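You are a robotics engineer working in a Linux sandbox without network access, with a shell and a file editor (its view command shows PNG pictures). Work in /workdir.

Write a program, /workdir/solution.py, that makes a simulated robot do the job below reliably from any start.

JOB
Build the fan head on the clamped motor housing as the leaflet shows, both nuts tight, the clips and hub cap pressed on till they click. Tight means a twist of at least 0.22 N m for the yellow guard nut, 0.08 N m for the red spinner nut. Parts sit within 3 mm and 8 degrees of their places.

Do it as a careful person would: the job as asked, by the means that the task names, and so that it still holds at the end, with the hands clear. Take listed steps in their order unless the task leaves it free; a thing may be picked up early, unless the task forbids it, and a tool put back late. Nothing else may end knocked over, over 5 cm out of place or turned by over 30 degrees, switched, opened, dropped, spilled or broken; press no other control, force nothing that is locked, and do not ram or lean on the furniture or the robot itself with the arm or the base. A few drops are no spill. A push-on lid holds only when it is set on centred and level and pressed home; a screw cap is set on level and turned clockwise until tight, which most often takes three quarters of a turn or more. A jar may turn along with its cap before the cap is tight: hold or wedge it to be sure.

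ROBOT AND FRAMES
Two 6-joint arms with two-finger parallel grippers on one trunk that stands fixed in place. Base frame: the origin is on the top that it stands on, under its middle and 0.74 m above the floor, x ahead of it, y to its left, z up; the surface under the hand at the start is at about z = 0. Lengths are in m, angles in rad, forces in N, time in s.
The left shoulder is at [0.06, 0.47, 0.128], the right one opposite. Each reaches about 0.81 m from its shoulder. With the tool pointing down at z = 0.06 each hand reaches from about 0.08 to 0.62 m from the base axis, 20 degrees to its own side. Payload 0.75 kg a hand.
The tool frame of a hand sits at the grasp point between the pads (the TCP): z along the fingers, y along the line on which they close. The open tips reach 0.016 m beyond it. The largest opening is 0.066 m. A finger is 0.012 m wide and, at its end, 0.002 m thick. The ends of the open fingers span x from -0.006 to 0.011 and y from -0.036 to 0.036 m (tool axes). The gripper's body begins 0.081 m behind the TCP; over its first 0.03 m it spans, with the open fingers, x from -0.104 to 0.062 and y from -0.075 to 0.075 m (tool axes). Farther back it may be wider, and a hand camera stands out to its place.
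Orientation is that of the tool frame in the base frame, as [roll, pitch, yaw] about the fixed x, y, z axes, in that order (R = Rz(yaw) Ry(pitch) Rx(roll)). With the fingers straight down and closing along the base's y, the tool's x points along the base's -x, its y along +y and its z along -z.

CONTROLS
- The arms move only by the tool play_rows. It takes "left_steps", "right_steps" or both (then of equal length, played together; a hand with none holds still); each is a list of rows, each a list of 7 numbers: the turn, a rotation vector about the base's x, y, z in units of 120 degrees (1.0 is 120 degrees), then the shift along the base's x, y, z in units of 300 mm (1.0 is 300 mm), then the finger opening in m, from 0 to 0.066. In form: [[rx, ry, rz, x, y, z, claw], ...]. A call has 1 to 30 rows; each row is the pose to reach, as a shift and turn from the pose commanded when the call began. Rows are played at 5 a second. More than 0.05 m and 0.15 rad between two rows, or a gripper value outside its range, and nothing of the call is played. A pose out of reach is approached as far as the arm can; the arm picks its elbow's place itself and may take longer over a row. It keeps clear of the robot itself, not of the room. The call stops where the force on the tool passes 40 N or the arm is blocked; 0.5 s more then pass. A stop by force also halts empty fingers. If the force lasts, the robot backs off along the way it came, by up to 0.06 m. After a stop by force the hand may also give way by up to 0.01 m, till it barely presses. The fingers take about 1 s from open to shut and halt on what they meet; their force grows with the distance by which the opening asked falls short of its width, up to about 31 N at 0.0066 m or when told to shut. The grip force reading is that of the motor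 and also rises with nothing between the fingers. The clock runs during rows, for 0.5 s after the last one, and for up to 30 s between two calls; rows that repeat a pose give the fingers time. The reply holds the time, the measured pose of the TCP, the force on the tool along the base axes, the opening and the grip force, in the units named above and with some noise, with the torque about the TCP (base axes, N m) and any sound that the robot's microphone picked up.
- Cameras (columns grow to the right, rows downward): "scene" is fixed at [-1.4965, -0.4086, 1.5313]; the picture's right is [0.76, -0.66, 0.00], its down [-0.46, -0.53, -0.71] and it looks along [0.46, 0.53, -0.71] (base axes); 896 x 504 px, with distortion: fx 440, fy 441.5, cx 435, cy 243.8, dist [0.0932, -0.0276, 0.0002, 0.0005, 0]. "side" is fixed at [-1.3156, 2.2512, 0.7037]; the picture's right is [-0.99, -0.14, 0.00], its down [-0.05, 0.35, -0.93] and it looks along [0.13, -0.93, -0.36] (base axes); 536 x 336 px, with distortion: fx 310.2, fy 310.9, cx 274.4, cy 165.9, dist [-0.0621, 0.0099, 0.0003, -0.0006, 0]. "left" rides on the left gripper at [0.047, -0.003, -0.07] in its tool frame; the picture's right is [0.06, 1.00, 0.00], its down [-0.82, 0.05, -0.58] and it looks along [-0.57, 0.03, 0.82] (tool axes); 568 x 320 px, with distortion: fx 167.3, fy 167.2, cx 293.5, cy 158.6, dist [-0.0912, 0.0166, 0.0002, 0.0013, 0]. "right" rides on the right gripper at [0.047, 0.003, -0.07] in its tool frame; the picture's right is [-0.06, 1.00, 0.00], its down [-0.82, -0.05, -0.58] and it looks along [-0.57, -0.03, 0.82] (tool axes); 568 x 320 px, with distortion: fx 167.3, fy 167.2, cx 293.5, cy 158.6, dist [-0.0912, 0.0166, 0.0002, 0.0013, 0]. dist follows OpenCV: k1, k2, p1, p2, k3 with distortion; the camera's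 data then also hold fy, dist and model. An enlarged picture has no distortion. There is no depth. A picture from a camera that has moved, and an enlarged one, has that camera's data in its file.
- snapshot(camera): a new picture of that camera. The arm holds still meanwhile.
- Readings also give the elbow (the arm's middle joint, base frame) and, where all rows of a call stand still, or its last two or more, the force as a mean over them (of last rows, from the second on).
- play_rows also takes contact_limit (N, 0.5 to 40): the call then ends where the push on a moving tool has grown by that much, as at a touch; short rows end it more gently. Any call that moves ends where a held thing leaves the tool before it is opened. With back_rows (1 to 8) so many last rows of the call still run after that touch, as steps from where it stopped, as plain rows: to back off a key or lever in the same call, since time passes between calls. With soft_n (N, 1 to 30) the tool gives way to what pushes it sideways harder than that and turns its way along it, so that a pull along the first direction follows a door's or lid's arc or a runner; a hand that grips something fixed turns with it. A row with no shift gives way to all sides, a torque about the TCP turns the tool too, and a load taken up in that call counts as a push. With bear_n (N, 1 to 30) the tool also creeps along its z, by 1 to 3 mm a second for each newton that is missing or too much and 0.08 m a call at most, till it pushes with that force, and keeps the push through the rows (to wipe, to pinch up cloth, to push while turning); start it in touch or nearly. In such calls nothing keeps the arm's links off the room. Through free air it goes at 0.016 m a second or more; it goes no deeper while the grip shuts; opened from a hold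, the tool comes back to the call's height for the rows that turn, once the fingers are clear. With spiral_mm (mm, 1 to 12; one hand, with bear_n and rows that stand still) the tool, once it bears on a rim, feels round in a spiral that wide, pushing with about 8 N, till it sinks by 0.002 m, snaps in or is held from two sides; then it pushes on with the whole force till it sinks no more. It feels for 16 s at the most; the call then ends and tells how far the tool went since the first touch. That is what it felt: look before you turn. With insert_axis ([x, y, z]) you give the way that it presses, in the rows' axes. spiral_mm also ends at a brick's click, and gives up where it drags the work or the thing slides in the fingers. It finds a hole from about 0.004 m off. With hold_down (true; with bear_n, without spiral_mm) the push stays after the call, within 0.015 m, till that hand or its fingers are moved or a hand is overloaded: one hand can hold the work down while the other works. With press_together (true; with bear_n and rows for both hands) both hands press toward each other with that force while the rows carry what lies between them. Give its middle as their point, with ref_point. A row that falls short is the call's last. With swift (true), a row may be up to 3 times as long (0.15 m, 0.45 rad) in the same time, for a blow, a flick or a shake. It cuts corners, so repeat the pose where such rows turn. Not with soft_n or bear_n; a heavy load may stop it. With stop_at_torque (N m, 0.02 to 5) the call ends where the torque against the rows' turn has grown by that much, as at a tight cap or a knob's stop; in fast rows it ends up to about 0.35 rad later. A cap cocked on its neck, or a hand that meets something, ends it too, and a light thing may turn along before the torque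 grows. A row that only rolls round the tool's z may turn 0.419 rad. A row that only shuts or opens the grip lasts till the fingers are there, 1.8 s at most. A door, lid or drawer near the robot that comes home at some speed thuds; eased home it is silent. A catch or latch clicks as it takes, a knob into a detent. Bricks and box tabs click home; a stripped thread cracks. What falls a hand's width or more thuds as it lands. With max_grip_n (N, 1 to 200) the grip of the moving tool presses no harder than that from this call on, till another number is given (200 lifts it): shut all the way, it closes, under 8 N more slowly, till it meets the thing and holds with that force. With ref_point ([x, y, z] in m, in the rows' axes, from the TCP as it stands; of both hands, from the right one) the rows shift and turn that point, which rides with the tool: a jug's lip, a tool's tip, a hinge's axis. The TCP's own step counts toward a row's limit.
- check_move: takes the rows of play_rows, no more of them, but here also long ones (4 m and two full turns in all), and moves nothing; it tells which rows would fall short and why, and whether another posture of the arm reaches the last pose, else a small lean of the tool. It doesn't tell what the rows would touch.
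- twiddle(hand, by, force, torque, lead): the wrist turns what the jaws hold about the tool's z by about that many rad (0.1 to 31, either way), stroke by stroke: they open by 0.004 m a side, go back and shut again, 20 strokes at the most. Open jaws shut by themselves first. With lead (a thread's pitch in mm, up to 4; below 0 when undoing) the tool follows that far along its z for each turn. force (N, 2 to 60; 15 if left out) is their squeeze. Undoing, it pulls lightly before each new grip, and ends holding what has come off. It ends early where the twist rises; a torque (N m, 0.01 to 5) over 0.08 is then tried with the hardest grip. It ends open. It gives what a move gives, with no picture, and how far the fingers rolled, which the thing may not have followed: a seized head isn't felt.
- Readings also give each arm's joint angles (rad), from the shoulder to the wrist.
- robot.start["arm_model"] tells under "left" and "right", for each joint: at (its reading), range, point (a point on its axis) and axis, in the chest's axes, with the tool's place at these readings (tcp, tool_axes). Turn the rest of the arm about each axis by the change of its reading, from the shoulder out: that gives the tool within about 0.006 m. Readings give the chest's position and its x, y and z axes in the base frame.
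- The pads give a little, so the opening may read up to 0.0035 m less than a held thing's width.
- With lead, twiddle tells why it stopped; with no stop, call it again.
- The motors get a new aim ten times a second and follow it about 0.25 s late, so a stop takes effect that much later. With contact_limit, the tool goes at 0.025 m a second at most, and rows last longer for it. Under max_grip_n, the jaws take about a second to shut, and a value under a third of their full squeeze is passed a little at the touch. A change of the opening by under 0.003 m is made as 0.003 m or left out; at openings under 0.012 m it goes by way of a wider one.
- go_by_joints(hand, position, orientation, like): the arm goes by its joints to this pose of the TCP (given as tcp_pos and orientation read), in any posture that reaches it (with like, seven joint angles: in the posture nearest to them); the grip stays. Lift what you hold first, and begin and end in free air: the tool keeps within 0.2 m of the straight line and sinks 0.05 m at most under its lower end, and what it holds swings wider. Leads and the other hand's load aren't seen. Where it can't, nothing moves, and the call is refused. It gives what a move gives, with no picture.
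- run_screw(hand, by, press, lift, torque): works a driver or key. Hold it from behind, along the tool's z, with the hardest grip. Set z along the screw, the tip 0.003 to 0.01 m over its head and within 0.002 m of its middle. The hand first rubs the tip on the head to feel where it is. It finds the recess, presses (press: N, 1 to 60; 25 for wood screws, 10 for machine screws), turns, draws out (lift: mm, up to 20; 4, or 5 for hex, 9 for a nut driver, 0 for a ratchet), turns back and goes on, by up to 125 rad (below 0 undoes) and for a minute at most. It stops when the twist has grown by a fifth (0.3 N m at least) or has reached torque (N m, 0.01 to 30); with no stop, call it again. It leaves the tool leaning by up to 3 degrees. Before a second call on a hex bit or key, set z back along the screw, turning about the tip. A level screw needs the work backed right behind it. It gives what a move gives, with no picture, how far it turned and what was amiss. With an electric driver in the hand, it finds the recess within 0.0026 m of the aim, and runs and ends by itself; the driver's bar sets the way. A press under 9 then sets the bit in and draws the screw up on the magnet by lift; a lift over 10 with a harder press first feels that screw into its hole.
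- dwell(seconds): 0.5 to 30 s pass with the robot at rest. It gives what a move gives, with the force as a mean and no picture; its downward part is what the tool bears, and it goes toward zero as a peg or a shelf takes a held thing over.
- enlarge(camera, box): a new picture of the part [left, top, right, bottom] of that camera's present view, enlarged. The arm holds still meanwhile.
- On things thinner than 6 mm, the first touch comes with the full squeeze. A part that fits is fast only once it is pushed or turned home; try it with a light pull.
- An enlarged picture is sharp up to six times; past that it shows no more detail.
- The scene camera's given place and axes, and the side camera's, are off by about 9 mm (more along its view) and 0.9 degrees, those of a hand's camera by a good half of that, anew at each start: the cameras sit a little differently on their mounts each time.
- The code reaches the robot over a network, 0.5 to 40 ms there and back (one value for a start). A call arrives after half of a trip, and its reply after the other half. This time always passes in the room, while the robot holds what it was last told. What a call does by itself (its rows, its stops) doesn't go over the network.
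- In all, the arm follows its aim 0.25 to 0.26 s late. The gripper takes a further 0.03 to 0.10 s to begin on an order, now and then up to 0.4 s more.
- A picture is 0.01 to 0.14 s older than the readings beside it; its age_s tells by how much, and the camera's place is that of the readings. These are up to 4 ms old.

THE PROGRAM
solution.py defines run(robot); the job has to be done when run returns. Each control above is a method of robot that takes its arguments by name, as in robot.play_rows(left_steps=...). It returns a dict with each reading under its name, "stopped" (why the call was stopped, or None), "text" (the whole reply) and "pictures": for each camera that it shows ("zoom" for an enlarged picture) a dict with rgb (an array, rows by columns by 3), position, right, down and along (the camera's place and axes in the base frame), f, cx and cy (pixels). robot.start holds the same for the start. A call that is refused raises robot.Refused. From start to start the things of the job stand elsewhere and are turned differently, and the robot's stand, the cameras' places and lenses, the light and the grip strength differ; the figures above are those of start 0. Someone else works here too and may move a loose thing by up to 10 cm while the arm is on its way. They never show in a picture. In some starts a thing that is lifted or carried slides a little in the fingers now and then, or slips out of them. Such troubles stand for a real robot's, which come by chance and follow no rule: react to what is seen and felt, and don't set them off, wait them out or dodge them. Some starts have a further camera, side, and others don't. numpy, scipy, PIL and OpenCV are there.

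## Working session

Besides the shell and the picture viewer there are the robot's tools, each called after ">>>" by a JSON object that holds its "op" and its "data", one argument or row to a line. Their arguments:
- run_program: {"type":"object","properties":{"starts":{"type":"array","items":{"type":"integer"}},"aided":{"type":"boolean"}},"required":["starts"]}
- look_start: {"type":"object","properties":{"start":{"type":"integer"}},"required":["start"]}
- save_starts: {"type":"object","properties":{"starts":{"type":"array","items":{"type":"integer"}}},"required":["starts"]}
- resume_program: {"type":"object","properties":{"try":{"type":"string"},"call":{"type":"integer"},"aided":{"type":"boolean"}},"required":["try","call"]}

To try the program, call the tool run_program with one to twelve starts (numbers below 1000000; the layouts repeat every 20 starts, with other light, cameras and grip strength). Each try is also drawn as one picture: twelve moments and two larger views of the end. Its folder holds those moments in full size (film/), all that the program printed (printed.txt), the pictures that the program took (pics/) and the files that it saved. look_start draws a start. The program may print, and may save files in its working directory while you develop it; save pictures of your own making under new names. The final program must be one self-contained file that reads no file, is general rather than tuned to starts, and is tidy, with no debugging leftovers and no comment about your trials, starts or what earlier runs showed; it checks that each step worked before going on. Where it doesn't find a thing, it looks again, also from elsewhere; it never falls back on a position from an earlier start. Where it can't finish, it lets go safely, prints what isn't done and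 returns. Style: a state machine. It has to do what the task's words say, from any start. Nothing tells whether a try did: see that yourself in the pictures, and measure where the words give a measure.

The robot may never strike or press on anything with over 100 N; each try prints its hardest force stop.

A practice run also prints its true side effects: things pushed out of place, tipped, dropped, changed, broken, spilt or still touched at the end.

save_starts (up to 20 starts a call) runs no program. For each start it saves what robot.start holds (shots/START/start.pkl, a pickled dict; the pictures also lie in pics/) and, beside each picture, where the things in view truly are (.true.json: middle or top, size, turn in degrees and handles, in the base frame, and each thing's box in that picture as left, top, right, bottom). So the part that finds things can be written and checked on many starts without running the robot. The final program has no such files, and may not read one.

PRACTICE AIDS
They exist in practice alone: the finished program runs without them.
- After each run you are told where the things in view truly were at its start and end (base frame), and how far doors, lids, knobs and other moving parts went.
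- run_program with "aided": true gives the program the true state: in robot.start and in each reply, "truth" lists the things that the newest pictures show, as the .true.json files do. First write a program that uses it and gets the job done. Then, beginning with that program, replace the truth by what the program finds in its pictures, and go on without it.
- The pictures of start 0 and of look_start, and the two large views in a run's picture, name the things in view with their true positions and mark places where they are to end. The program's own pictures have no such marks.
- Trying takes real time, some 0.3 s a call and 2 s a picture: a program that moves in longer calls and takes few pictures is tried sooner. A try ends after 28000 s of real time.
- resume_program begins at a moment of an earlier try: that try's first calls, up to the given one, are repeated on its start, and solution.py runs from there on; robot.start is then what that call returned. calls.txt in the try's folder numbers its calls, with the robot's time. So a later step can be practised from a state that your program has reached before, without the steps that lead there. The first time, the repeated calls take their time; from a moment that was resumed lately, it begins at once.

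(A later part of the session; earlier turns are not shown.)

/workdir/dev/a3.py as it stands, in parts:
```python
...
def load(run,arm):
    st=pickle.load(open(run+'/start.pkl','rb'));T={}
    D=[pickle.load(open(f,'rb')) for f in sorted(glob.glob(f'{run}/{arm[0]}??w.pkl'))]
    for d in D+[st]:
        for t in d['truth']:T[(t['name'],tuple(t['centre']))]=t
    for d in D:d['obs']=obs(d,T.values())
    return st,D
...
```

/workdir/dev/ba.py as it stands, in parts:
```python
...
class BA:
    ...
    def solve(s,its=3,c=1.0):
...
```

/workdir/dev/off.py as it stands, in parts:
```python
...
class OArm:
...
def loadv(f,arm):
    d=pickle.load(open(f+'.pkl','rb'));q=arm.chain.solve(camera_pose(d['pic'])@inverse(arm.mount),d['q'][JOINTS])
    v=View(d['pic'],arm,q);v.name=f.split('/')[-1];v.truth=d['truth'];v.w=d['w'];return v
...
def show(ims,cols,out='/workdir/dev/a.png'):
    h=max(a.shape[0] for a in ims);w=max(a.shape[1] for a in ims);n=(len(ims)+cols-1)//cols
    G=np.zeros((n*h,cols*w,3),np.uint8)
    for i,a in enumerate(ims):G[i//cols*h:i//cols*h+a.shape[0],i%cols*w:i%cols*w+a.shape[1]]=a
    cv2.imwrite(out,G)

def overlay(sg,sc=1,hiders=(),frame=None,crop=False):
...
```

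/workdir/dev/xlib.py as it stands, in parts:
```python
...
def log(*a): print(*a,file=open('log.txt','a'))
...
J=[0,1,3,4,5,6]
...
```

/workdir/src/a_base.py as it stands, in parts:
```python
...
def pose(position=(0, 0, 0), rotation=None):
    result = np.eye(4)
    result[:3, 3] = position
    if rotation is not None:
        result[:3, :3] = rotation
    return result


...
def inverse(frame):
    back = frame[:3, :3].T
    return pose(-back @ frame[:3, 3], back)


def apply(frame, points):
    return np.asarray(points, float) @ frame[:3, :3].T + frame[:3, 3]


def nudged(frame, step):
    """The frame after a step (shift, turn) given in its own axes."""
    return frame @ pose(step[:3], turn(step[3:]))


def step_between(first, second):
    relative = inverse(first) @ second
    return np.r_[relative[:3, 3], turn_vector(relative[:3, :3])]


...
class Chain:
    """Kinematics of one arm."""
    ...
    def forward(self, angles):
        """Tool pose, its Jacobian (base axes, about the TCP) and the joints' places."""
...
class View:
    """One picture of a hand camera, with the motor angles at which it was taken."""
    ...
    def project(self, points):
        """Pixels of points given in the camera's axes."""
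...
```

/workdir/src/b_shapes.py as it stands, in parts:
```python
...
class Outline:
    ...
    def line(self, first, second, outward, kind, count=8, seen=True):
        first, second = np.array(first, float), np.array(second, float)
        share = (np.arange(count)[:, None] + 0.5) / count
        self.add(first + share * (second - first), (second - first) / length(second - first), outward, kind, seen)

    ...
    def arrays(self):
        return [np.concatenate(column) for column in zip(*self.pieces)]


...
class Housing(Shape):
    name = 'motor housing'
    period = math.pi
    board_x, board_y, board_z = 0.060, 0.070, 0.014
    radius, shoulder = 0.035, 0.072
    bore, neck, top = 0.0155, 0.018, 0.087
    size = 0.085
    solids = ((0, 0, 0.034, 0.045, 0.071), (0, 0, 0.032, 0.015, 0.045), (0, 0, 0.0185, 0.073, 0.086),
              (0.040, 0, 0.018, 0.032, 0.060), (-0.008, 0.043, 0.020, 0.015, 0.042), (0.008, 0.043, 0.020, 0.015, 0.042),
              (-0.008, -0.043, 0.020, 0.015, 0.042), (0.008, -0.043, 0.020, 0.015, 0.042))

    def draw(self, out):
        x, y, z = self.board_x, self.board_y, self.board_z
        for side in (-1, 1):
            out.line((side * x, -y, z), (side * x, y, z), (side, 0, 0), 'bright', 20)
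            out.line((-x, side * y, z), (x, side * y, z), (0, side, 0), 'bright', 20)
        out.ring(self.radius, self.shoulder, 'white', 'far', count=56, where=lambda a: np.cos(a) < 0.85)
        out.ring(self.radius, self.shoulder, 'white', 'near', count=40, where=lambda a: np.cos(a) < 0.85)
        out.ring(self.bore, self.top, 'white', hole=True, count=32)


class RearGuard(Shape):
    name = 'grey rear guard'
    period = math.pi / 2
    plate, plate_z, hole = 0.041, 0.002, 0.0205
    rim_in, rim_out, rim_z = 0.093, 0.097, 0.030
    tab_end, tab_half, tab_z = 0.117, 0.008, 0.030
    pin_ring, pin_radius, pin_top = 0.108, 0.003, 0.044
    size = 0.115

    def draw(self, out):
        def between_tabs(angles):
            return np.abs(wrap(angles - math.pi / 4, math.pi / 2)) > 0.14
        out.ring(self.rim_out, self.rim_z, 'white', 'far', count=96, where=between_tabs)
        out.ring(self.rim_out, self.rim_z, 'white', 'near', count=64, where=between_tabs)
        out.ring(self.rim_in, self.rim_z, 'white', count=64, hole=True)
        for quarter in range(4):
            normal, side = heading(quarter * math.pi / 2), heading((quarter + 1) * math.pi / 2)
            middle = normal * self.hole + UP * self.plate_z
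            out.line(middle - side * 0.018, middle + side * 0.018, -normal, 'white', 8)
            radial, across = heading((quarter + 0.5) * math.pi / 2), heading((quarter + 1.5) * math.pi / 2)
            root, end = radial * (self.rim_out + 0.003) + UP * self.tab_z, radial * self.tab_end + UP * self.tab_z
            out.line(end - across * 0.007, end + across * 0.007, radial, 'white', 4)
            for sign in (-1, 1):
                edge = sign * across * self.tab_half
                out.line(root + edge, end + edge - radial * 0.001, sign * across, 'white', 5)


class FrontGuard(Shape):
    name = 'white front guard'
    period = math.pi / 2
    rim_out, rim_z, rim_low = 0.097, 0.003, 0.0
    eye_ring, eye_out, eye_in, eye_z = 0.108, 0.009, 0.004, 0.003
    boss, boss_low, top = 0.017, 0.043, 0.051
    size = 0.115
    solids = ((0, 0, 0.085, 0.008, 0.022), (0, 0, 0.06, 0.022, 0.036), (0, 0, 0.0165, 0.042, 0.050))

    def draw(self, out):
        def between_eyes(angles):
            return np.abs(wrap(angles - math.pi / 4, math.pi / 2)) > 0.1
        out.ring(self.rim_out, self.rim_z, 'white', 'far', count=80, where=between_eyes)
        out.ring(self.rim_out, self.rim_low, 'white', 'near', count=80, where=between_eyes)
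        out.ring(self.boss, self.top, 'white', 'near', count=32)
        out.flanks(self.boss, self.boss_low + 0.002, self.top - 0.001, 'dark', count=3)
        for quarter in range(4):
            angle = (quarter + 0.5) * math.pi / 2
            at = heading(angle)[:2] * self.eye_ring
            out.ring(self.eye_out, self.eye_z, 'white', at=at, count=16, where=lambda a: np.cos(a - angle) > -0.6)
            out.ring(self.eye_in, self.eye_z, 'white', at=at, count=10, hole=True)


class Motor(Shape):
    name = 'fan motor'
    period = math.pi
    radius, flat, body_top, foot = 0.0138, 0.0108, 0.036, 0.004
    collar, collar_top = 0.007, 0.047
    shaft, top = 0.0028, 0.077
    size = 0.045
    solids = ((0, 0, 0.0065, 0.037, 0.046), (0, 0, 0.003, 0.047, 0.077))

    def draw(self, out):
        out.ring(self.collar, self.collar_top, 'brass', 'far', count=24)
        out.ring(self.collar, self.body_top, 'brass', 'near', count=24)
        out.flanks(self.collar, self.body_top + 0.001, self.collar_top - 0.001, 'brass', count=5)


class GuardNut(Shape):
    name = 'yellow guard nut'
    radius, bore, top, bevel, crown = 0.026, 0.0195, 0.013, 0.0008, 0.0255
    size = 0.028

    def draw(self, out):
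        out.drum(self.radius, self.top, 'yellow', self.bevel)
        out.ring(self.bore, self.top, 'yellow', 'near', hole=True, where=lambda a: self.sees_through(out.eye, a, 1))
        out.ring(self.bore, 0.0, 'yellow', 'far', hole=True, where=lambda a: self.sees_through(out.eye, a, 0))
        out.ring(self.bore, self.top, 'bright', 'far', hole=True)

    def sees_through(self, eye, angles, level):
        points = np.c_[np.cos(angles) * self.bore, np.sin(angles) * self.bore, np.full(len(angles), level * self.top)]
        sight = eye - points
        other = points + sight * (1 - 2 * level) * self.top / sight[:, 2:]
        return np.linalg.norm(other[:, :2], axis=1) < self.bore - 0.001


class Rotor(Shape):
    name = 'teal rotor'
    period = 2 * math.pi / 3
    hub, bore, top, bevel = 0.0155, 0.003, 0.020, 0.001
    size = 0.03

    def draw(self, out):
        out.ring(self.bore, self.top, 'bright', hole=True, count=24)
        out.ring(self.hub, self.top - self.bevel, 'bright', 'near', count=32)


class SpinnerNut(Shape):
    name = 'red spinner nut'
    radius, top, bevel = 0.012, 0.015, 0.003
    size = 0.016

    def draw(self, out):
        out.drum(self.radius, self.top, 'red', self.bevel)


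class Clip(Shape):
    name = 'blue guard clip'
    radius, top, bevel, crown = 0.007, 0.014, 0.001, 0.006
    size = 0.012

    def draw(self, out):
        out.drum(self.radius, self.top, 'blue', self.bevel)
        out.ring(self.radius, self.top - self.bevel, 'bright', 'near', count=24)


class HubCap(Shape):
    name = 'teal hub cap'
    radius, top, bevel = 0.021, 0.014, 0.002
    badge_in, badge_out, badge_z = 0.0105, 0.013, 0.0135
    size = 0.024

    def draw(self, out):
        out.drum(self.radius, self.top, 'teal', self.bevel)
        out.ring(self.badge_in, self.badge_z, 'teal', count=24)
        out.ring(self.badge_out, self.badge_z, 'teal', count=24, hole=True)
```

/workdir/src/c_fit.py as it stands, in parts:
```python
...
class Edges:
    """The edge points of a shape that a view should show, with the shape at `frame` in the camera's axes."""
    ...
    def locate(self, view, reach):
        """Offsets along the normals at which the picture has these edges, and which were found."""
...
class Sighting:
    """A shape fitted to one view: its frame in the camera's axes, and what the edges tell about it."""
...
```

View /workdir/dev/a.png

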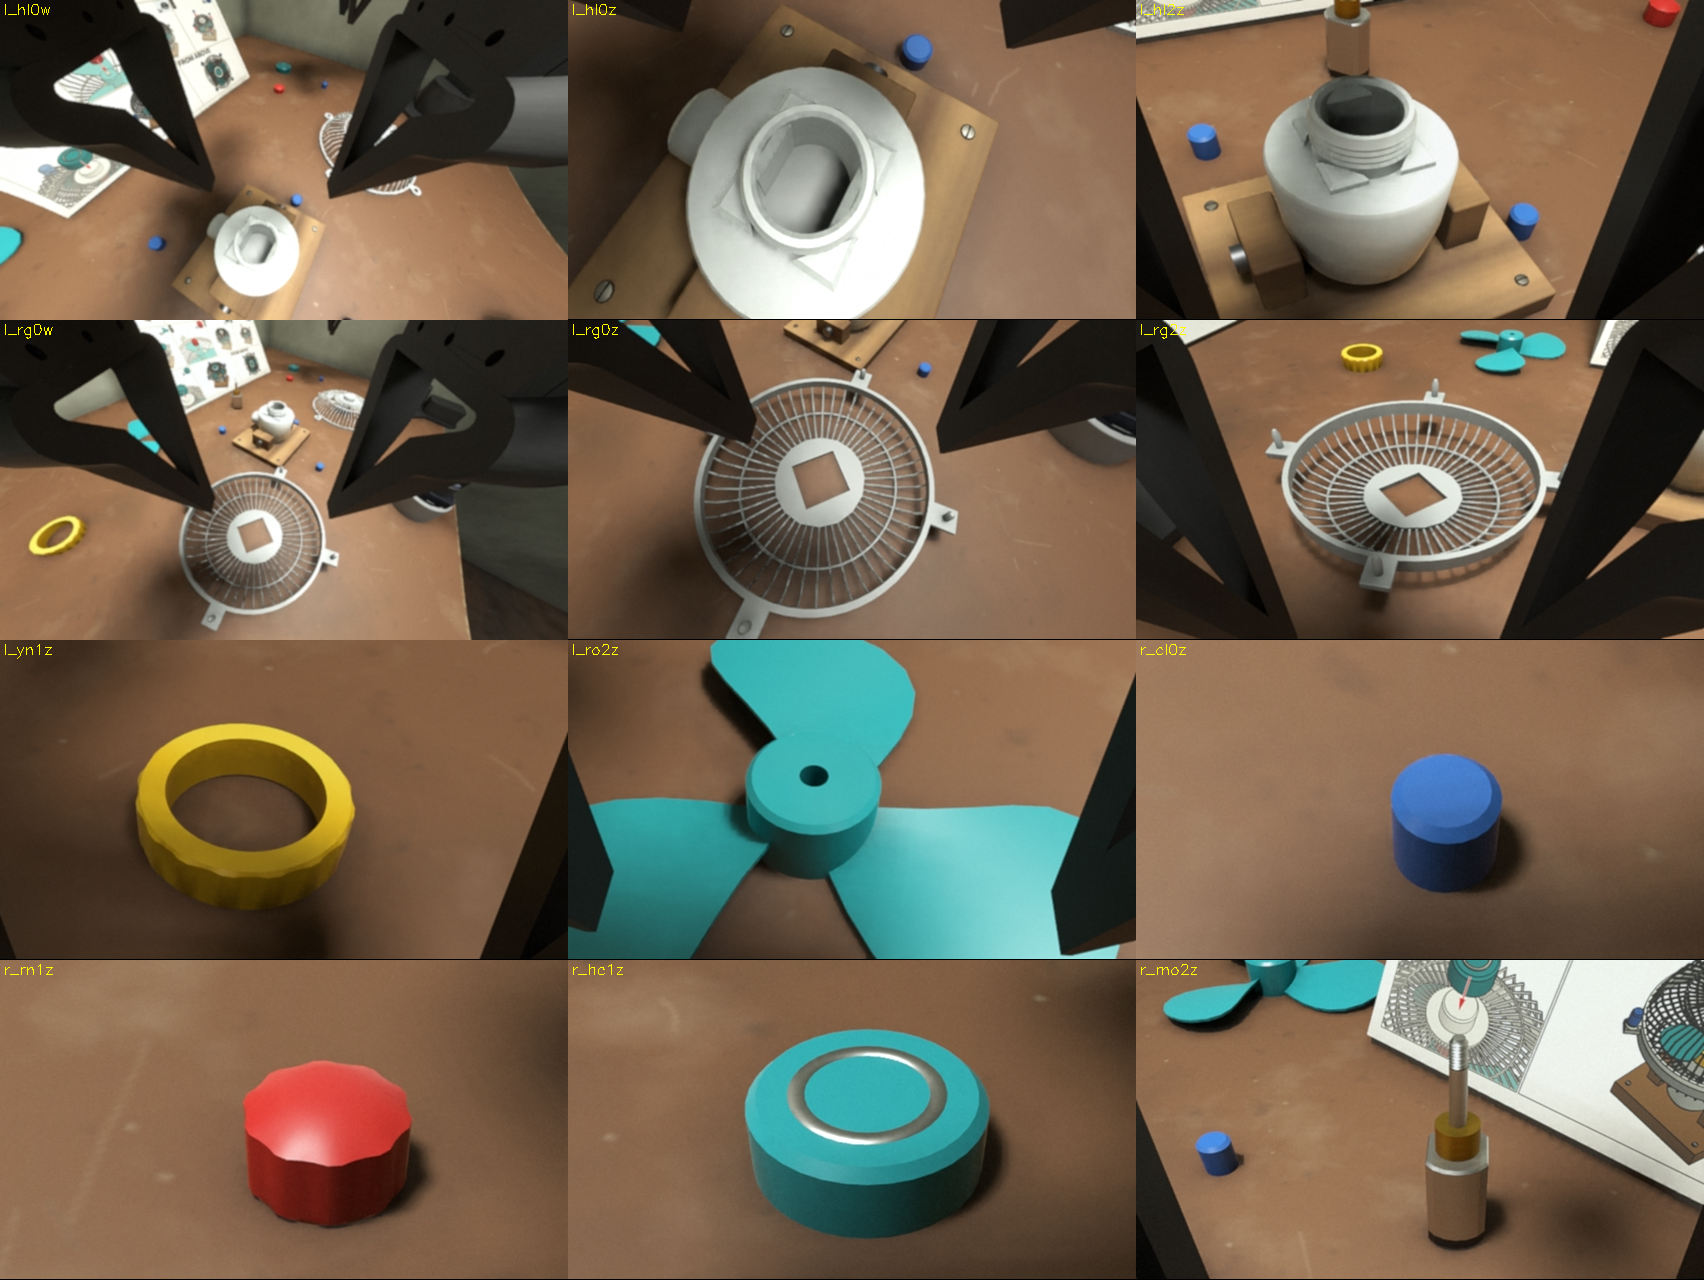

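View /workdir/dev/b.png

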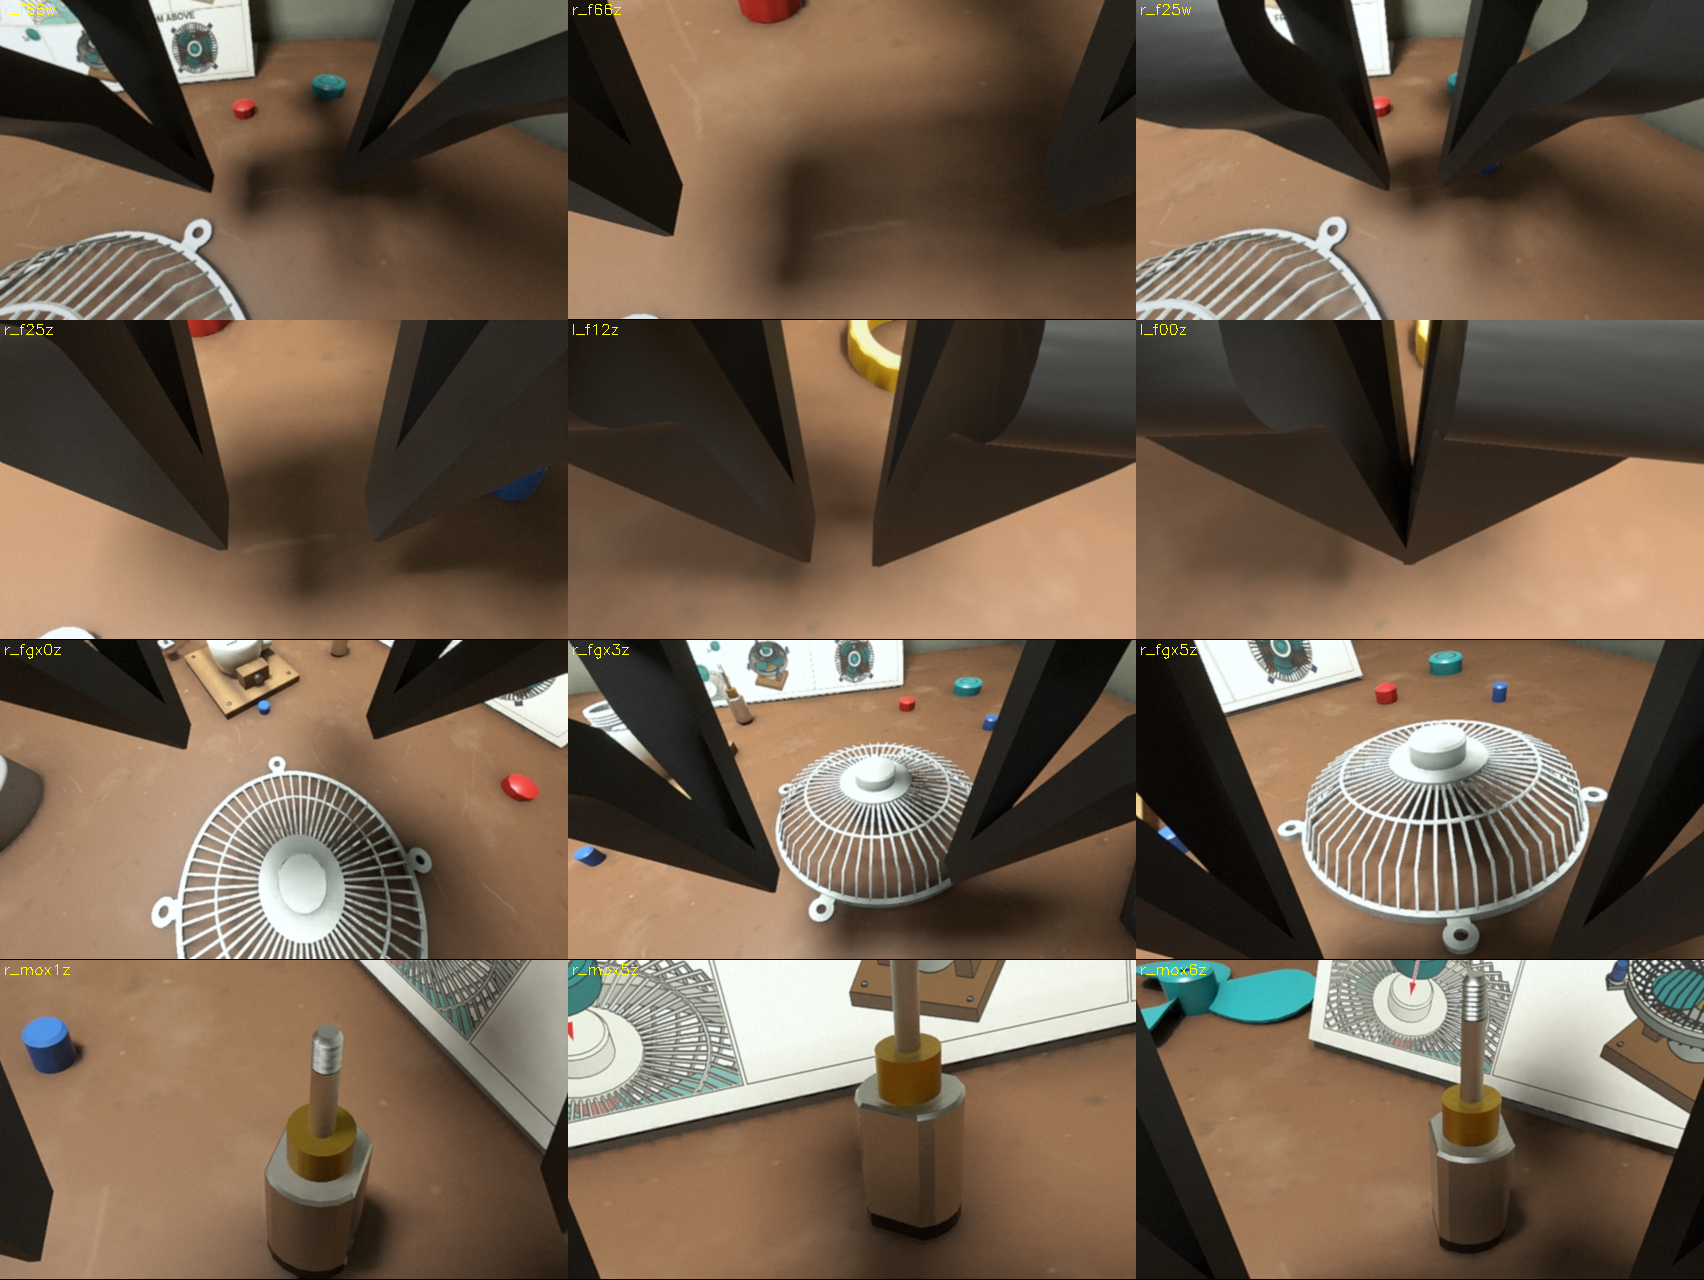

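```bash
cd /workdir; head -12 runs/007_start4/calls.txt | cut -c1-200; cat > dev/f1.py <<'E'
from off import *
st=pickle.load(open('../runs/007_start4/start.pkl','rb'))
OFF={'left':[-28.01,5.48,-5.72,82.81,-5.25,-96.57,-2.98,2.52,0.45,2.55,5.55,6.49],'right':[-1.76,-5.9,-6.1,-1.25,-61.84,-14.78,2.14,0.51,4.62,-5.71,-2.27,-2.42]}
ims=[]
for side in('left','right'):
    A=OArm(st,side,np.array(OFF[side])*1e-3);M=nudged(A.mount,A.x[6:])
    for g in('66','25','12'):
        v=loadv(f'../runs/007_start4/{side[0]}_f{g}z',A);a=np.clip(v.rgb*1.0,0,255)
        a=(255*(a/255)**.55).astype(np.uint8)[:,:,::-1].copy()
        print(side,g,v.w)
        for s in(-1,1):
            for P in([.006,s*v.w/2,.016],[-.006,s*v.w/2,.016],[.006,s*(v.w/2+.002),.016],[0,s*v.w/2,0],[.011,s*v.w/2,-.01],[-.006,s*v.w/2,-.01]):
                p=v.project(apply(inverse(M),P));cv2.circle(a,tuple(int(round(x)) for x in p),2,(0,255,0),-1)
        ims.append(a[::-1,::-1])
show(ims,3)
E
cd dev; python3 f1.py
```

```text
1 2.2 s play_rows
2 3.7 s play_rows
3 5.1 s play_rows
4 6.4 s play_rows
5 6.4 s snapshot
6 6.5 s enlarge
7 8.2 s play_rows
8 8.3 s snapshot
9 8.3 s enlarge
10 9.9 s play_rows
11 9.9 s snapshot
12 10.0 s enlarge
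left 66 0.0659
left 25 0.025
left 12 0.0121
right 66 0.0659
right 25 0.025
right 12 0.0121
```

View /workdir/dev/a.png

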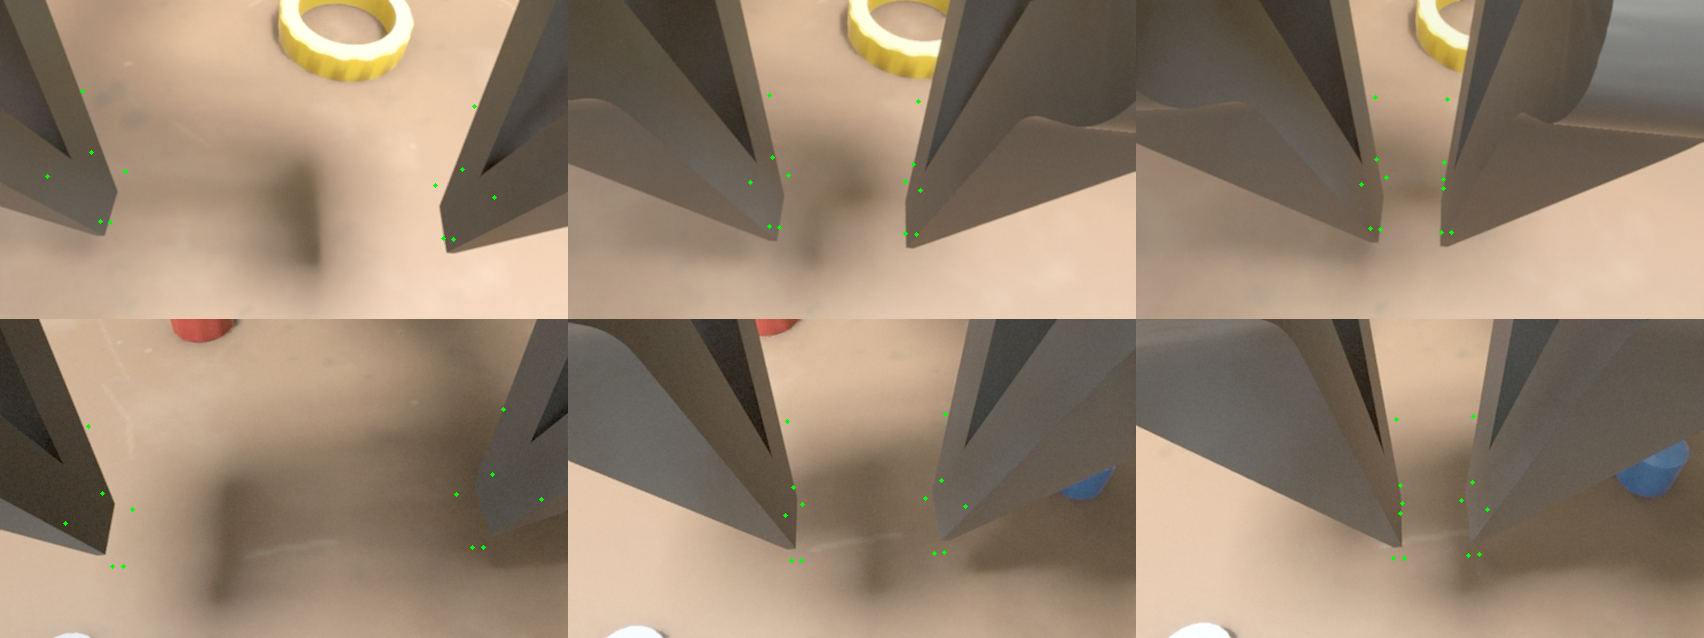

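```bash
cd /workdir; python3 - <<'E'
import re
s=open('src/b_shapes.py').read()
s=s.replace("board_x, board_y, board_z = 0.060, 0.070, 0.014","board_x, board_y, board_z = 0.0596, 0.0697, 0.0135")
s=s.replace("radius, shoulder = 0.035, 0.072","radius, shoulder = 0.0356, 0.0689").replace("bore, neck, top = 0.0155, 0.018, 0.087","bore, neck, top = 0.0155, 0.0188, 0.0861")
s=s.replace("plate, plate_z, hole = 0.041, 0.002, 0.0205","plate, plate_z, hole = 0.041, 0.0036, 0.0206").replace("rim_in, rim_out, rim_z = 0.093, 0.097, 0.030","rim_in, rim_out, rim_z = 0.0922, 0.0966, 0.0307")
s=s.replace("tab_end, tab_half, tab_z = 0.117, 0.008, 0.030","tab_end, tab_half, tab_z = 0.1159, 0.0089, 0.0302").replace("pin_ring, pin_radius, pin_top = 0.108","pin_ring, pin_radius, pin_top = 0.107")
s=s.replace("rim_out, rim_z, rim_low = 0.097, 0.003, 0.0","rim_out, rim_z, rim_low = 0.0967, 0.005, 0.002").replace("0.108, 0.009, 0.004, 0.003","0.1071, 0.0091, 0.0035, 0.0036").replace("0.017, 0.043, 0.051","0.0168, 0.042, 0.050")
s=s.replace("0.0138, 0.0108, 0.036, 0.004","0.0138, 0.0108, 0.0382, 0.004").replace("collar, collar_top = 0.007, 0.047","collar, collar_top = 0.0078, 0.0479")
s=s.replace("0.026, 0.0195, 0.013, 0.0008, 0.0255","0.0263, 0.0195, 0.0121, 0.0007, 0.0255").replace("0.0155, 0.003, 0.020, 0.001","0.0158, 0.00315, 0.0195, 0.0018")
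s=s.replace("0.012, 0.015, 0.003","0.0121, 0.015, 0.0034").replace("0.007, 0.014, 0.001, 0.006","0.0073, 0.014, 0.0017, 0.006").replace("0.021, 0.014, 0.002","0.0214, 0.0144, 0.0015").replace("0.0105, 0.013, 0.0135","0.0109, 0.0140, 0.0144")
s+='''

class Fingers(Shape):
    """The two finger ends, in the tool's frame."""
    name = 'fingers'
    period = math.pi
    tip, near, far, gap, thickness = 0.016, 0.006, -0.006, 0.0, 0.002
    back_x, back_y, outer_x, outer_y = -0.1, 0.03, 0.1, 0.4     # slopes of the edges away from the tip

    def __init__(self, opening):
        self.opening = opening

    def draw(self, out):
        for side in (-1, 1):
            inner = side * (self.opening / 2 + self.gap)
            near, far = np.array([self.near, inner, self.tip]), np.array([self.far, inner, self.tip])
            corner = near + [0, side * self.thickness, 0]
            back = np.array([self.back_x, side * self.back_y, -1])
            outer = np.array([self.outer_x, side * self.outer_y, -1])
            out.line(near - [0.001, 0, 0], far + [0.001, 0, 0], UP, 'dark', 8)
            out.line(far + back * 0.002, far + back * 0.030, (-1, 0, 0), 'dark', 14)
            out.line(corner + outer * 0.001, corner + outer * 0.022, (0, side, 0), 'dark', 14)
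'''
open('src/b_shapes.py','w').write(s)
E
cat > dev/f2.py <<'E'
from off import *
from scipy.optimize import least_squares
st=pickle.load(open('../runs/007_start4/start.pkl','rb'))
OFF={'left':[-28.01,5.48,-5.72,82.81,-5.25,-96.57,-2.98,2.52,0.45,2.55,5.55,6.49],'right':[-1.76,-5.9,-6.1,-1.25,-61.84,-14.78,2.14,0.51,4.62,-5.71,-2.27,-2.42]}
names='near far gap thickness back_x back_y outer_x outer_y'.split()
groups=[]
for side in('left','right'):
    A=OArm(st,side);V=[loadv(f'../runs/007_start4/{side[0]}_f{g}{k}',A) for g in('66','45','25','12') for k in 'wz']
    groups.append(dict(M=A.mount,x=np.array(OFF[side][6:])*1e-3,x0=np.array(OFF[side][6:])*1e-3*0,V=V))
for n in range(20):
    s=pickle.load(open(f'../shots/{n}/start.pkl','rb'))
    for side in('left','right'):
        A=OArm(s,side);v=View(s['pictures'][side]);v.w=s[side+'_grip_width'];v.name=f'{n}{side}'
        groups.append(dict(M=A.mount,x=np.zeros(6),x0=np.zeros(6),V=[v]))
SIG=np.array([.003,.003,.006,.005,.005,.005])
g0=np.array([getattr(Fingers,n) for n in names]);gs=np.array([.003,.003,.002,.002,.2,.1,.2,.3]);geo=g0.copy()
def setg(g):
    for n,x in zip(names,g):setattr(Fingers,n,x)
for rnd in range(7):
    obs=[]
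    for i,G in enumerate(groups):
        if rnd<3 and i>1:continue
        for v in G['V']:
            F=inverse(nudged(G['M'],G['x']));sh=Fingers(v.w)
            if rnd in(0,3,4):
                sg=Sighting(v,sh,F,np.diag([.004,.003,.005,.006,.006,.006])**2);F=sg.frame
                if len(G['V'])==1:G['x']=step_between(G['M'],inverse(F))
            e=Edges(v,sh,F);off,found=e.locate(v,12 if rnd<2 and v.dist is None else 4)
            obs.append((i,v,e,e.pixels+off[:,None]*e.normals,found))
    for it in range(4):
        n=8+6*len(groups);H=np.zeros((n,n));b=np.zeros(n);H[range(8),range(8)]+=1/gs**2;b[:8]+=(g0-geo)/gs**2;R=[]
        for i,G in enumerate(groups):I=np.arange(8+6*i,14+6*i);H[I,I]+=1/SIG**2;b[I]+=(G['x0']-G['x'])/SIG**2
        for i,v,e,u,found in obs:
            G=groups[i]
            def f(p):
                setg(p[:8]);o=Outline(np.zeros(3));Fingers(v.w).draw(o);X=o.arrays()[0][e.index]
                return np.sum((v.project(apply(inverse(nudged(G['M'],p[8:])),X))-u)*e.normals,1)
            p=np.r_[geo,G['x']];r=f(p);J=np.stack([(f(p+d*1e-5)-r)/1e-5 for d in np.eye(14)],1);c=6 if rnd<2 else .8
            w=found/(1+(r/c)**2)**2/.5**2;I=np.r_[0:8,8+6*i:14+6*i];H[np.ix_(I,I)]+=(J.T*w)@J;b[I]-=(J.T*w)@r;R.append(r[found])
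        d=np.linalg.solve(H,b);geo+=d[:8];setg(geo)
        for i,G in enumerate(groups):G['x']=G['x']+d[8+6*i:14+6*i]
    print(rnd,np.median(np.abs(np.concatenate(R))),geo*1e3)
print(np.sqrt(np.diag(np.linalg.inv(H)))[:8]*1e3)
X=np.array([G['x'] for G in groups])*1e3;print(X[:2],X[[4,5,10,11]]);print(X[2:].mean(0),X[2:].std(0))
ims=[overlay(Sighting(v,Fingers(v.w),inverse(nudged(G['M'],G['x'])),np.eye(6)*1e-8)) for G in groups[:2] for v in G['V'][1::4]]
ims+=[overlay(Sighting(v,Fingers(v.w),inverse(nudged(G['M'],G['x'])),np.eye(6)*1e-8)) for G in groups[2:7] for v in G['V']]
show(ims,3)
E
cd dev; python3 f2.py
```

```text
0 0.23544728863445497 [   6.62   -3.52   -0.15    1.44 -312.87   87.3   189.82  454.1 ]
1 0.13341188169073173 [   6.42   -3.35   -0.16    2.06 -363.94  102.07  200.32  437.58]
2 0.12927225397559175 [   6.46   -3.35   -0.17    2.01 -365.55  102.64  198.1   440.73]
3 0.07934223715174177 [   8.04   -1.7    -0.16    2.03 -362.53  101.34  197.77  442.26]
4 0.07701696736633766 [   8.04   -1.7    -0.16    2.03 -362.3   101.26  197.95  441.78]
5 0.07902055856962069 [   8.05   -1.7    -0.16    2.01 -362.25  101.24  197.62  442.71]
6 0.07816209345280101 [   8.05   -1.7    -0.16    2.02 -362.29  101.24  197.7   442.32]
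[ 0.53  0.52  0.02  0.16  3.17  1.2   3.85 11.33]
[[-3.11  2.85  2.18  2.66  5.49  9.4 ]
 [ 2.1  -4.93 12.08 -5.02 -5.2  -2.94]] [[-0.91  0.89 -5.97  1.95  4.06 -5.8 ]
 [ 0.16  3.3  12.03 -1.75 -2.9   5.11]
 [-2.52  2.67  2.42  0.36  1.72  9.92]
 [ 1.8  -4.71 12.36 -2.12 -0.71 -2.99]]
[-0.01 -0.21  1.91 -0.03  0.77  0.37] [2.61 3.16 6.52 2.28 2.28 5.35]
```

View /workdir/dev/a.png

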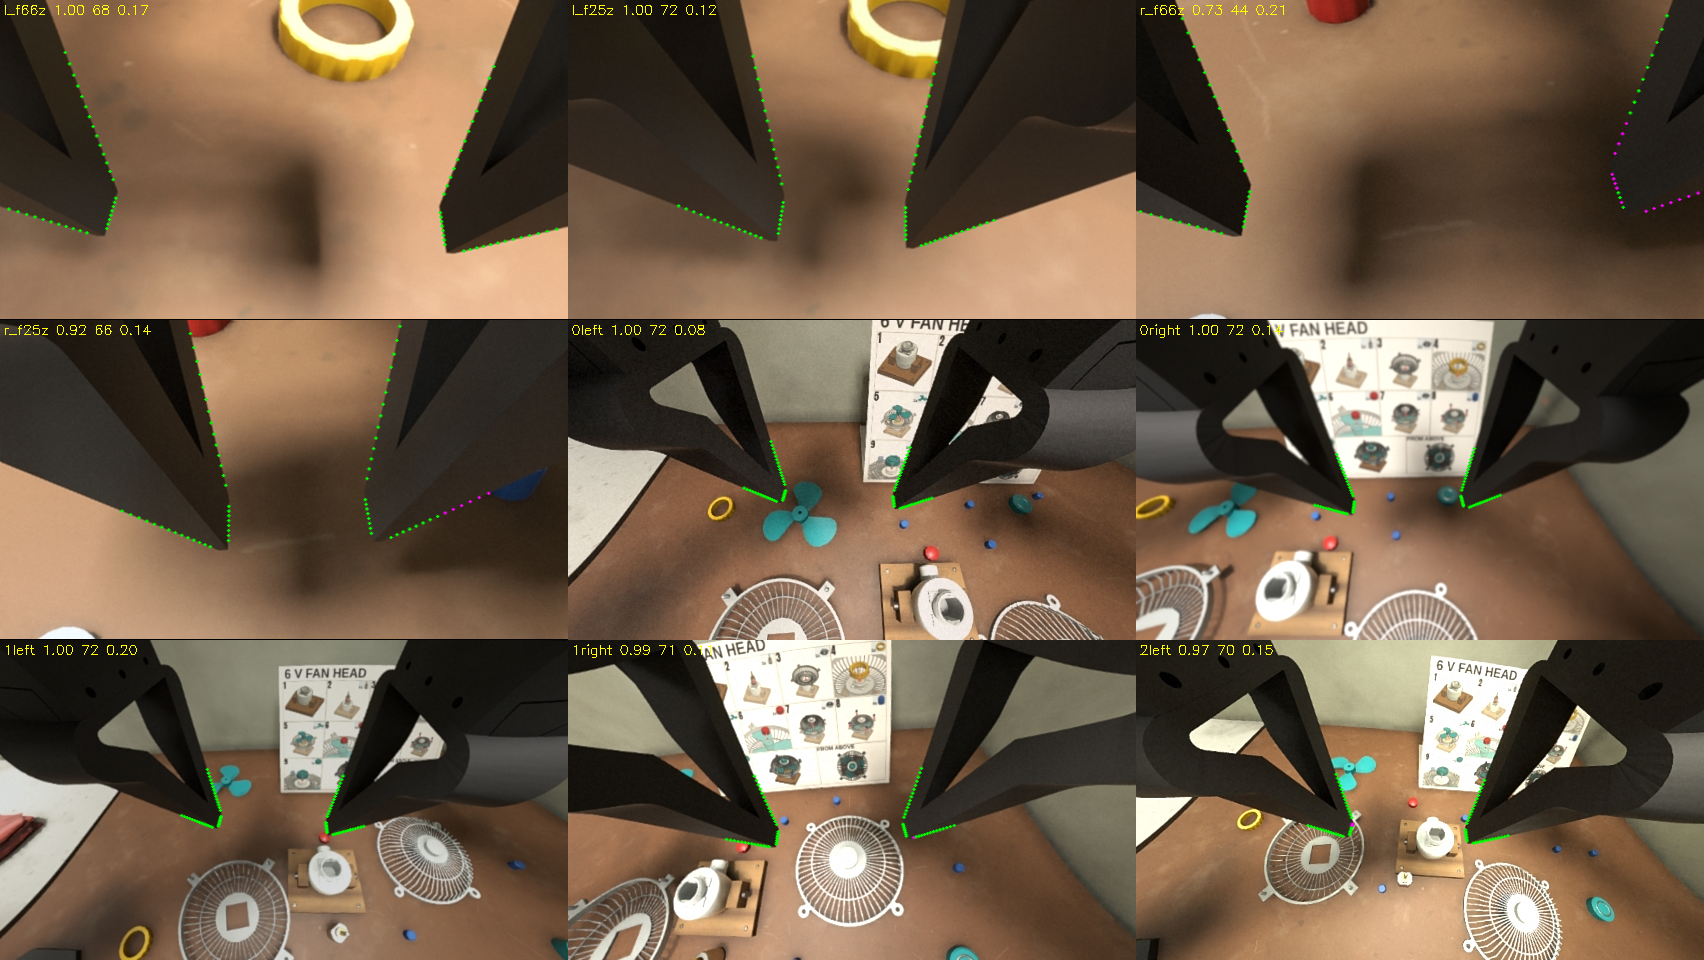

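```bash
cd /workdir; python3 - <<'E'
s=open('src/b_shapes.py').read()
s=s.replace("0.016, 0.006, -0.006, 0.0, 0.002","0.016, 0.0087, -0.0010, -0.00016, 0.002").replace("-0.1, 0.03, 0.1, 0.4 ","-0.362, 0.101, 0.198, 0.442 ")
open('src/b_shapes.py','w').write(s)
E
cat > dev/t.py <<'E'
from off import *
import re
st=pickle.load(open('../runs/007_start4/start.pkl','rb'))
for side in('left','right'):
    c=Chain(st,side);print(apply(inverse(c.tool),c.points)*1e3, c.axes@c.tool[:3,:3], c.limits)
print({k:v for k,v in st.items() if k not in('pictures','truth','arm_model','text')})
print(st['text'][:1500])
E
cd dev; python3 t.py; cat e2.py; head -5 ../runs/003_start4/printed.txt | cut -c1-600; head -3 ../runs/004_start4/printed.txt | cut -c1-600
```

```text
[[ 278.2   366.07  173.39]
 [ 278.62  366.59  125.4 ]
 [ 176.49  232.14 -129.67]
 [  58.72   77.35 -176.37]
 [  -0.16   -0.04 -199.72]
 [  -0.07   -0.07  -95.01]] [[-0.01 -0.01  1.  ]
 [-0.8   0.61 -0.  ]
 [-0.8   0.61 -0.  ]
 [ 0.59  0.77  0.23]
 [-0.8   0.61  0.  ]
 [-0.    0.   -1.  ]] [[-3.05  3.05]
 [-1.82  1.22]
 [ 0.03  3.11]
 [-3.05  3.05]
 [-1.83  2.2 ]
 [-3.05  3.05]]
[[ 249.65 -297.13  206.76]
 [ 249.94 -297.51  158.76]
 [ 187.83 -223.74 -131.51]
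 [  62.51  -74.56 -176.94]
 [  -0.1     0.02 -199.71]
 [  -0.03    0.05  -94.91]] [[ 0.01 -0.01 -1.  ]
 [ 0.77  0.64 -0.  ]
 [ 0.77  0.64 -0.  ]
 [-0.63  0.75 -0.23]
 [ 0.77  0.64 -0.  ]
 [ 0.    0.    1.  ]] [[-3.05  3.05]
 [-1.82  1.22]
 [ 0.03  3.11]
 [-3.05  3.05]
 [-1.83  2.2 ]
 [-3.05  3.05]]
{'stopped': None, 'time': 0.0, 'left_tcp_pos': [0.3395, 0.1017, 0.247], 'left_orientation': [3.131, -0.009, 3.14], 'left_contact_force': [-1.1, 1.2, 0.7], 'left_wrist_torque': [-0.01, 0.0, -0.01], 'left_grip_width': 0.0659, 'left_gripper_force': 0.0, 'left_joint angles': [0.922, 0.403, 0.0, 0.946, 0.002, 1.806, 0.92], 'left_elbow': [0.1639, 0.3331, 0.3808], 'right_tcp_pos': [0.3105, -0.1711, 0.2827], 'right_orientation': [-3.133, -0.005, 3.141], 'right_contact_force': [-0.1, -0.4, 0.0], 'right_wrist_torque': [-0.01, 0.04, 0.03], 'right_grip_width': 0.0659, 'right_gripper_force': 0.1, 'right_joint angles': [0.873, 0.134, 0.0, 1.216, 0.0, 1.801, 0.871], 'right_elbow': [0.1241, -0.394, 0.417], 'chest position': [-0.0001, -0.0001, 0.128], 'chest axes': [[1.0, -0.0002, 0.0], [0.0002, 1.0, 0.0], [0.0, 0.0, 1.0]]}
time: 0.0
left_tcp_pos: [0.3395, 0.1017, 0.247]
left_orientation: [3.131, -0.009, 3.14]
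left_contact_force: [-1.1, 1.2, 0.7]
left_wrist_torque: [-0.01, 0.0, -0.01]
left_grip_width: 0.0659
left_gripper_force: 0.0
left_joint angles: [0.922, 0.403, 0.0, 0.946, 0.002, 1.806, 0.92]
left_elbow: [0.1639, 0.3331, 0.3808]
right_tcp_pos: [0.3105, -0.1711, 0.2827]
right_orientation: [-3.133, -0.005, 3.141]
right_contact_force: [-0.1, -0.4, 0.0]
right_wrist_torque: [-0.01, 0.04, 0.03]
right_grip_width: 0.0659
right_gripper_force: 0.1
right_joint angles: [0.873, 0.134, 0.0, 1.216, 0.0, 1.801, 0.871]
right_elbow: [0.1241, -0.394, 0.417]
chest position: [-0.0001, -0.0001, 0.128]
chest axes: [[1.0, -0.0002, 0.0], [0.0002, 1.0, 0.0], [0.0, 0.0, 1.0]]
def run(robot):
    L=Arm(robot,'left');R=Arm(robot,'right')
    L.go([0.3,0.35,0.25])
    R.go([0.32,-0.08,0.18],Rdown(0.8))
    log=[]
    def step(dp,dr,**k):
        r=R.rows(np.array(dp,float),np.array(dr,float),0.066,**k)
        log.append(dict(cp=R.cp.copy(),cR=R.cR.copy(),p=R.p,R=R.R,q=R.q,F=R.F,T=r['right_wrist_torque'],t=r['time']))
    for ax in range(3):
        e=np.eye(3)[ax]
        for sgn in (1,-1):
            for i in range(8): step(e*0.001*sgn,[0,0,0])
    for ax in range(3):
        e=np.eye(3)[ax]
        for sgn in (1,-1):
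            for i in range(5): step([0,0,0],e*0.01*sgn)
    for i in range(4): step([0,0,0],[0,0,0],hold=3)
    rng=np.random.default_rng(0)
    for i in range(15):
        d=rng.normal(size=3)*0.012;r=rng.normal(size=3)*0.04
        step(d,r);step(d*0,r*0,hold=2);step(-d,-r,hold=3)
    pickle.dump((log,robot.start['arm_model']),open('log.pkl','wb'))
    print(robot.check_move(right_steps=[[0,0,0,0.3,0.3,0,0.066]]))
    print(robot.dwell(seconds=0.5)['text'])
    print(R.rows(np.array([0.1,0.1,0]),np.zeros(3),0.066)['text'])
[{'name': 'fan motor', 'centre': [0.462, -0.025, 0.039], 'size': [0.028, 0.022, 0.077], 'yaw': 42.0, 'tilt': 0, 'foot_top_z': [0.0, 0.077]}, {'name': 'grey rear guard', 'centre': [0.214, 0.227, 0.022], 'size': [0.194, 0.194, 0.044], 'yaw': -33.0, 'tilt': 0, 'foot_top_z': [0.0, 0.044]}, {'name': 'teal rotor', 'centre': [0.541, 0.232, 0.01], 'size': [0.142, 0.143, 0.02], 'yaw': 170.0, 'tilt': 0, 'foot_top_z': [0.0, 0.02]}, {'name': 'white front guard', 'centre': [0.218, -0.223, 0.026], 'size': [0.194, 0.194, 0.051], 'yaw': -162.0, 'tilt': 0, 'foot_top_z': [0.0, 0.051]}, {'name': 'yellow guard nu
left go [0.3  0.35 0.25] err [ 0.3 -1.9  1.8] [-0.2284  0.4587  0.003 ] F [ 8.4 -5.3  5.6] t 2.0
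right go [0.36 0.   0.28] err [ -8.  -29.3   5.7] [1.0667 2.9784 0.2662] F [-1.3 -2.1  1.2] t 3.5
right go [0.33 0.   0.2 ] err [ -9.6 -28.2 -17.8] [-1.5262  3.8947  0.143 ] F [ 5.7 10.   0.9] t 5.1
right go [0.4 0.  0.2] err [-55.1 -30.8   5.2] [  0.8278 -10.3689  -0.0096] F [-4.  -4.9 -0.2] t 6.2
left go [0.3  0.35 0.25] err [ 0.5 -2.1  1.8] [-0.2284  0.4587  0.003 ] F [ 8.4 -5.3  5.7] t 2.0
right go [ 0.32 -0.08  0.18] err [-0.7 -4.5  1.4] [-0.0269  0.8745 -0.3132] F [-6.2 -8.5 -1.9] t 4.1
{'stopped': None, 'text': 'right hand would fall short: row 1 (row 1: the arm is stretched; short by 0.043 m and 0.0 rad; no clear posture reaches the last pose from here; it does with the tool turned by [0.384, -0.367, 0.0] rad about the base axes)', 'right hand would fall short': 'row 1 (row 1: the arm is stretched; short by 0.043 m and 0.0 rad; no clear posture reaches the last pose from here; it does with the tool turned by [0.384, -0.367, 0.0] rad about the base axes)', 'pictures': {}}
```

```bash
cd /workdir; cat > dev/t.py <<'E'
from off import *
st=pickle.load(open('../runs/007_start4/start.pkl','rb'));c=Chain(st,'right')
L,_=pickle.load(open(glob.glob('../runs/00[34]_start4/log.pkl')[-1],'rb'))
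D=[];T=[]
for e in L:
    q=c.solve(pose(e['p'],e['R']),e['q'][JOINTS]);qc=c.solve(pose(e['cp'],e['cR']),q);J=c.forward(q)[1]
    D.append(q-qc);T.append(J.T@np.r_[e['F'],e['T']])
D=np.array(D);T=np.array(T)
for j in range(6):
    k,b=np.polyfit(D[:,j],T[:,j],1);print(j,'k',k,'zero at',-b/k*1e3,'res',np.std(T[:,j]-k*D[:,j]-b),'range',D[:,j].min()*1e3,D[:,j].max()*1e3)
for i in range(82,100):print(L[i]['t'],D[i]*1e3,T[i])
E
cd dev; python3 t.py
```

```text
0 k 60.65880965664444 zero at -5.8157470616071345 res 0.25115169915469004 range -11.491975509184904 -0.49386308081400543
1 k -22.580325866069078 zero at 21.635250709685195 res 1.1180974086859246 range -19.40115871284176 33.681186271794836
2 k 337.64933242042906 zero at 8.40831913934106 res 1.6271493288168475 range -5.456428008457248 28.66889978660403
3 k -0.33585592099290074 zero at -21.343638834154557 res 0.1364232255247593 range 5.906069836857548 20.0674967616129
4 k -256.7650769270684 zero at 0.46345362676673074 res 1.664227367693401 range -13.787662849974458 11.256543454551071
5 k 3.9344076200407256 zero at -6.61930359779216 res 0.027155744796279885 range -17.063224432377954 3.8117363153012396
68.6 [-8.05 22.25 11.19 14.96  0.37  1.78] [-0.29  1.95  1.28 -0.08 -0.13 -0.  ]
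69.8 [-7.7  20.23 12.65 14.42 -2.03  0.14] [ 0.14  1.98  1.16  0.13 -0.28  0.03]
71.1 [-4.07  7.87  5.78 12.89 -1.73 -5.83] [ 0.35 -0.06 -0.72  0.11 -0.64 -0.  ]
72.0 [ -6.83 -16.57  21.74  18.1   -8.77  -5.3 ] [-0.57  1.45  4.35 -0.11  2.92 -0.03]
73.2 [ -5.1  -12.28  16.23  14.86  -2.91  -5.89] [-0.27  1.42  4.23  0.02  2.83 -0.02]
74.5 [-1.2  29.99 -1.78 10.19  7.54 -1.95] [ 0.03 -0.91 -4.8  -0.03 -3.38  0.05]
75.3 [-7.09 29.13 -3.19 13.24  7.89 -9.9 ] [-0.02 -0.3  -4.21  0.01 -3.02  0.  ]
76.4 [-4.47 26.35  1.86 10.36  6.39 -9.03] [ 0.17 -0.46 -4.31  0.11 -3.02 -0.02]
77.8 [ -0.49 -15.09  17.47  10.17  -0.21   1.79] [ 0.21  1.24  4.31 -0.    2.77  0.01]
78.5 [ -3.22 -13.94  15.99  13.46   9.87  -5.92] [-0.16  0.17  2.97 -0.15  2.58  0.01]
79.6 [ -3.73 -12.12  13.72  14.43   4.07  -5.67] [-0.24  0.34  2.   -0.11  1.64 -0.  ]
81.0 [ -6.36  -8.3   14.35  13.89  -5.37 -14.17] [ 0.02 -0.34  0.2  -0.03  0.32  0.02]
81.7 [ -4.3  -17.02  21.03  18.39  -4.07  -2.29] [0.02 1.05 4.2  0.17 2.84 0.05]
82.9 [ -4.86 -14.96  18.8   16.41  -3.56  -2.86] [0.05 1.24 4.04 0.14 2.63 0.  ]
84.2 [-7.11 29.4  -1.61  9.37  4.05 -4.86] [-0.04 -0.38 -4.53 -0.07 -3.44 -0.02]
85.0 [-8.56 31.85 -4.17  9.13  3.99 -4.43] [ 0.25 -0.26 -4.14  0.13 -3.08  0.01]
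86.1 [-8.2  30.15 -0.85  9.14  2.37 -4.11] [-0.07 -0.19 -4.14 -0.02 -3.1   0.04]
87.4 [ -2.25 -10.71  17.76  13.73  -7.43  -9.08] [ 0.8   1.22  3.76  0.35  2.31 -0.02]
```

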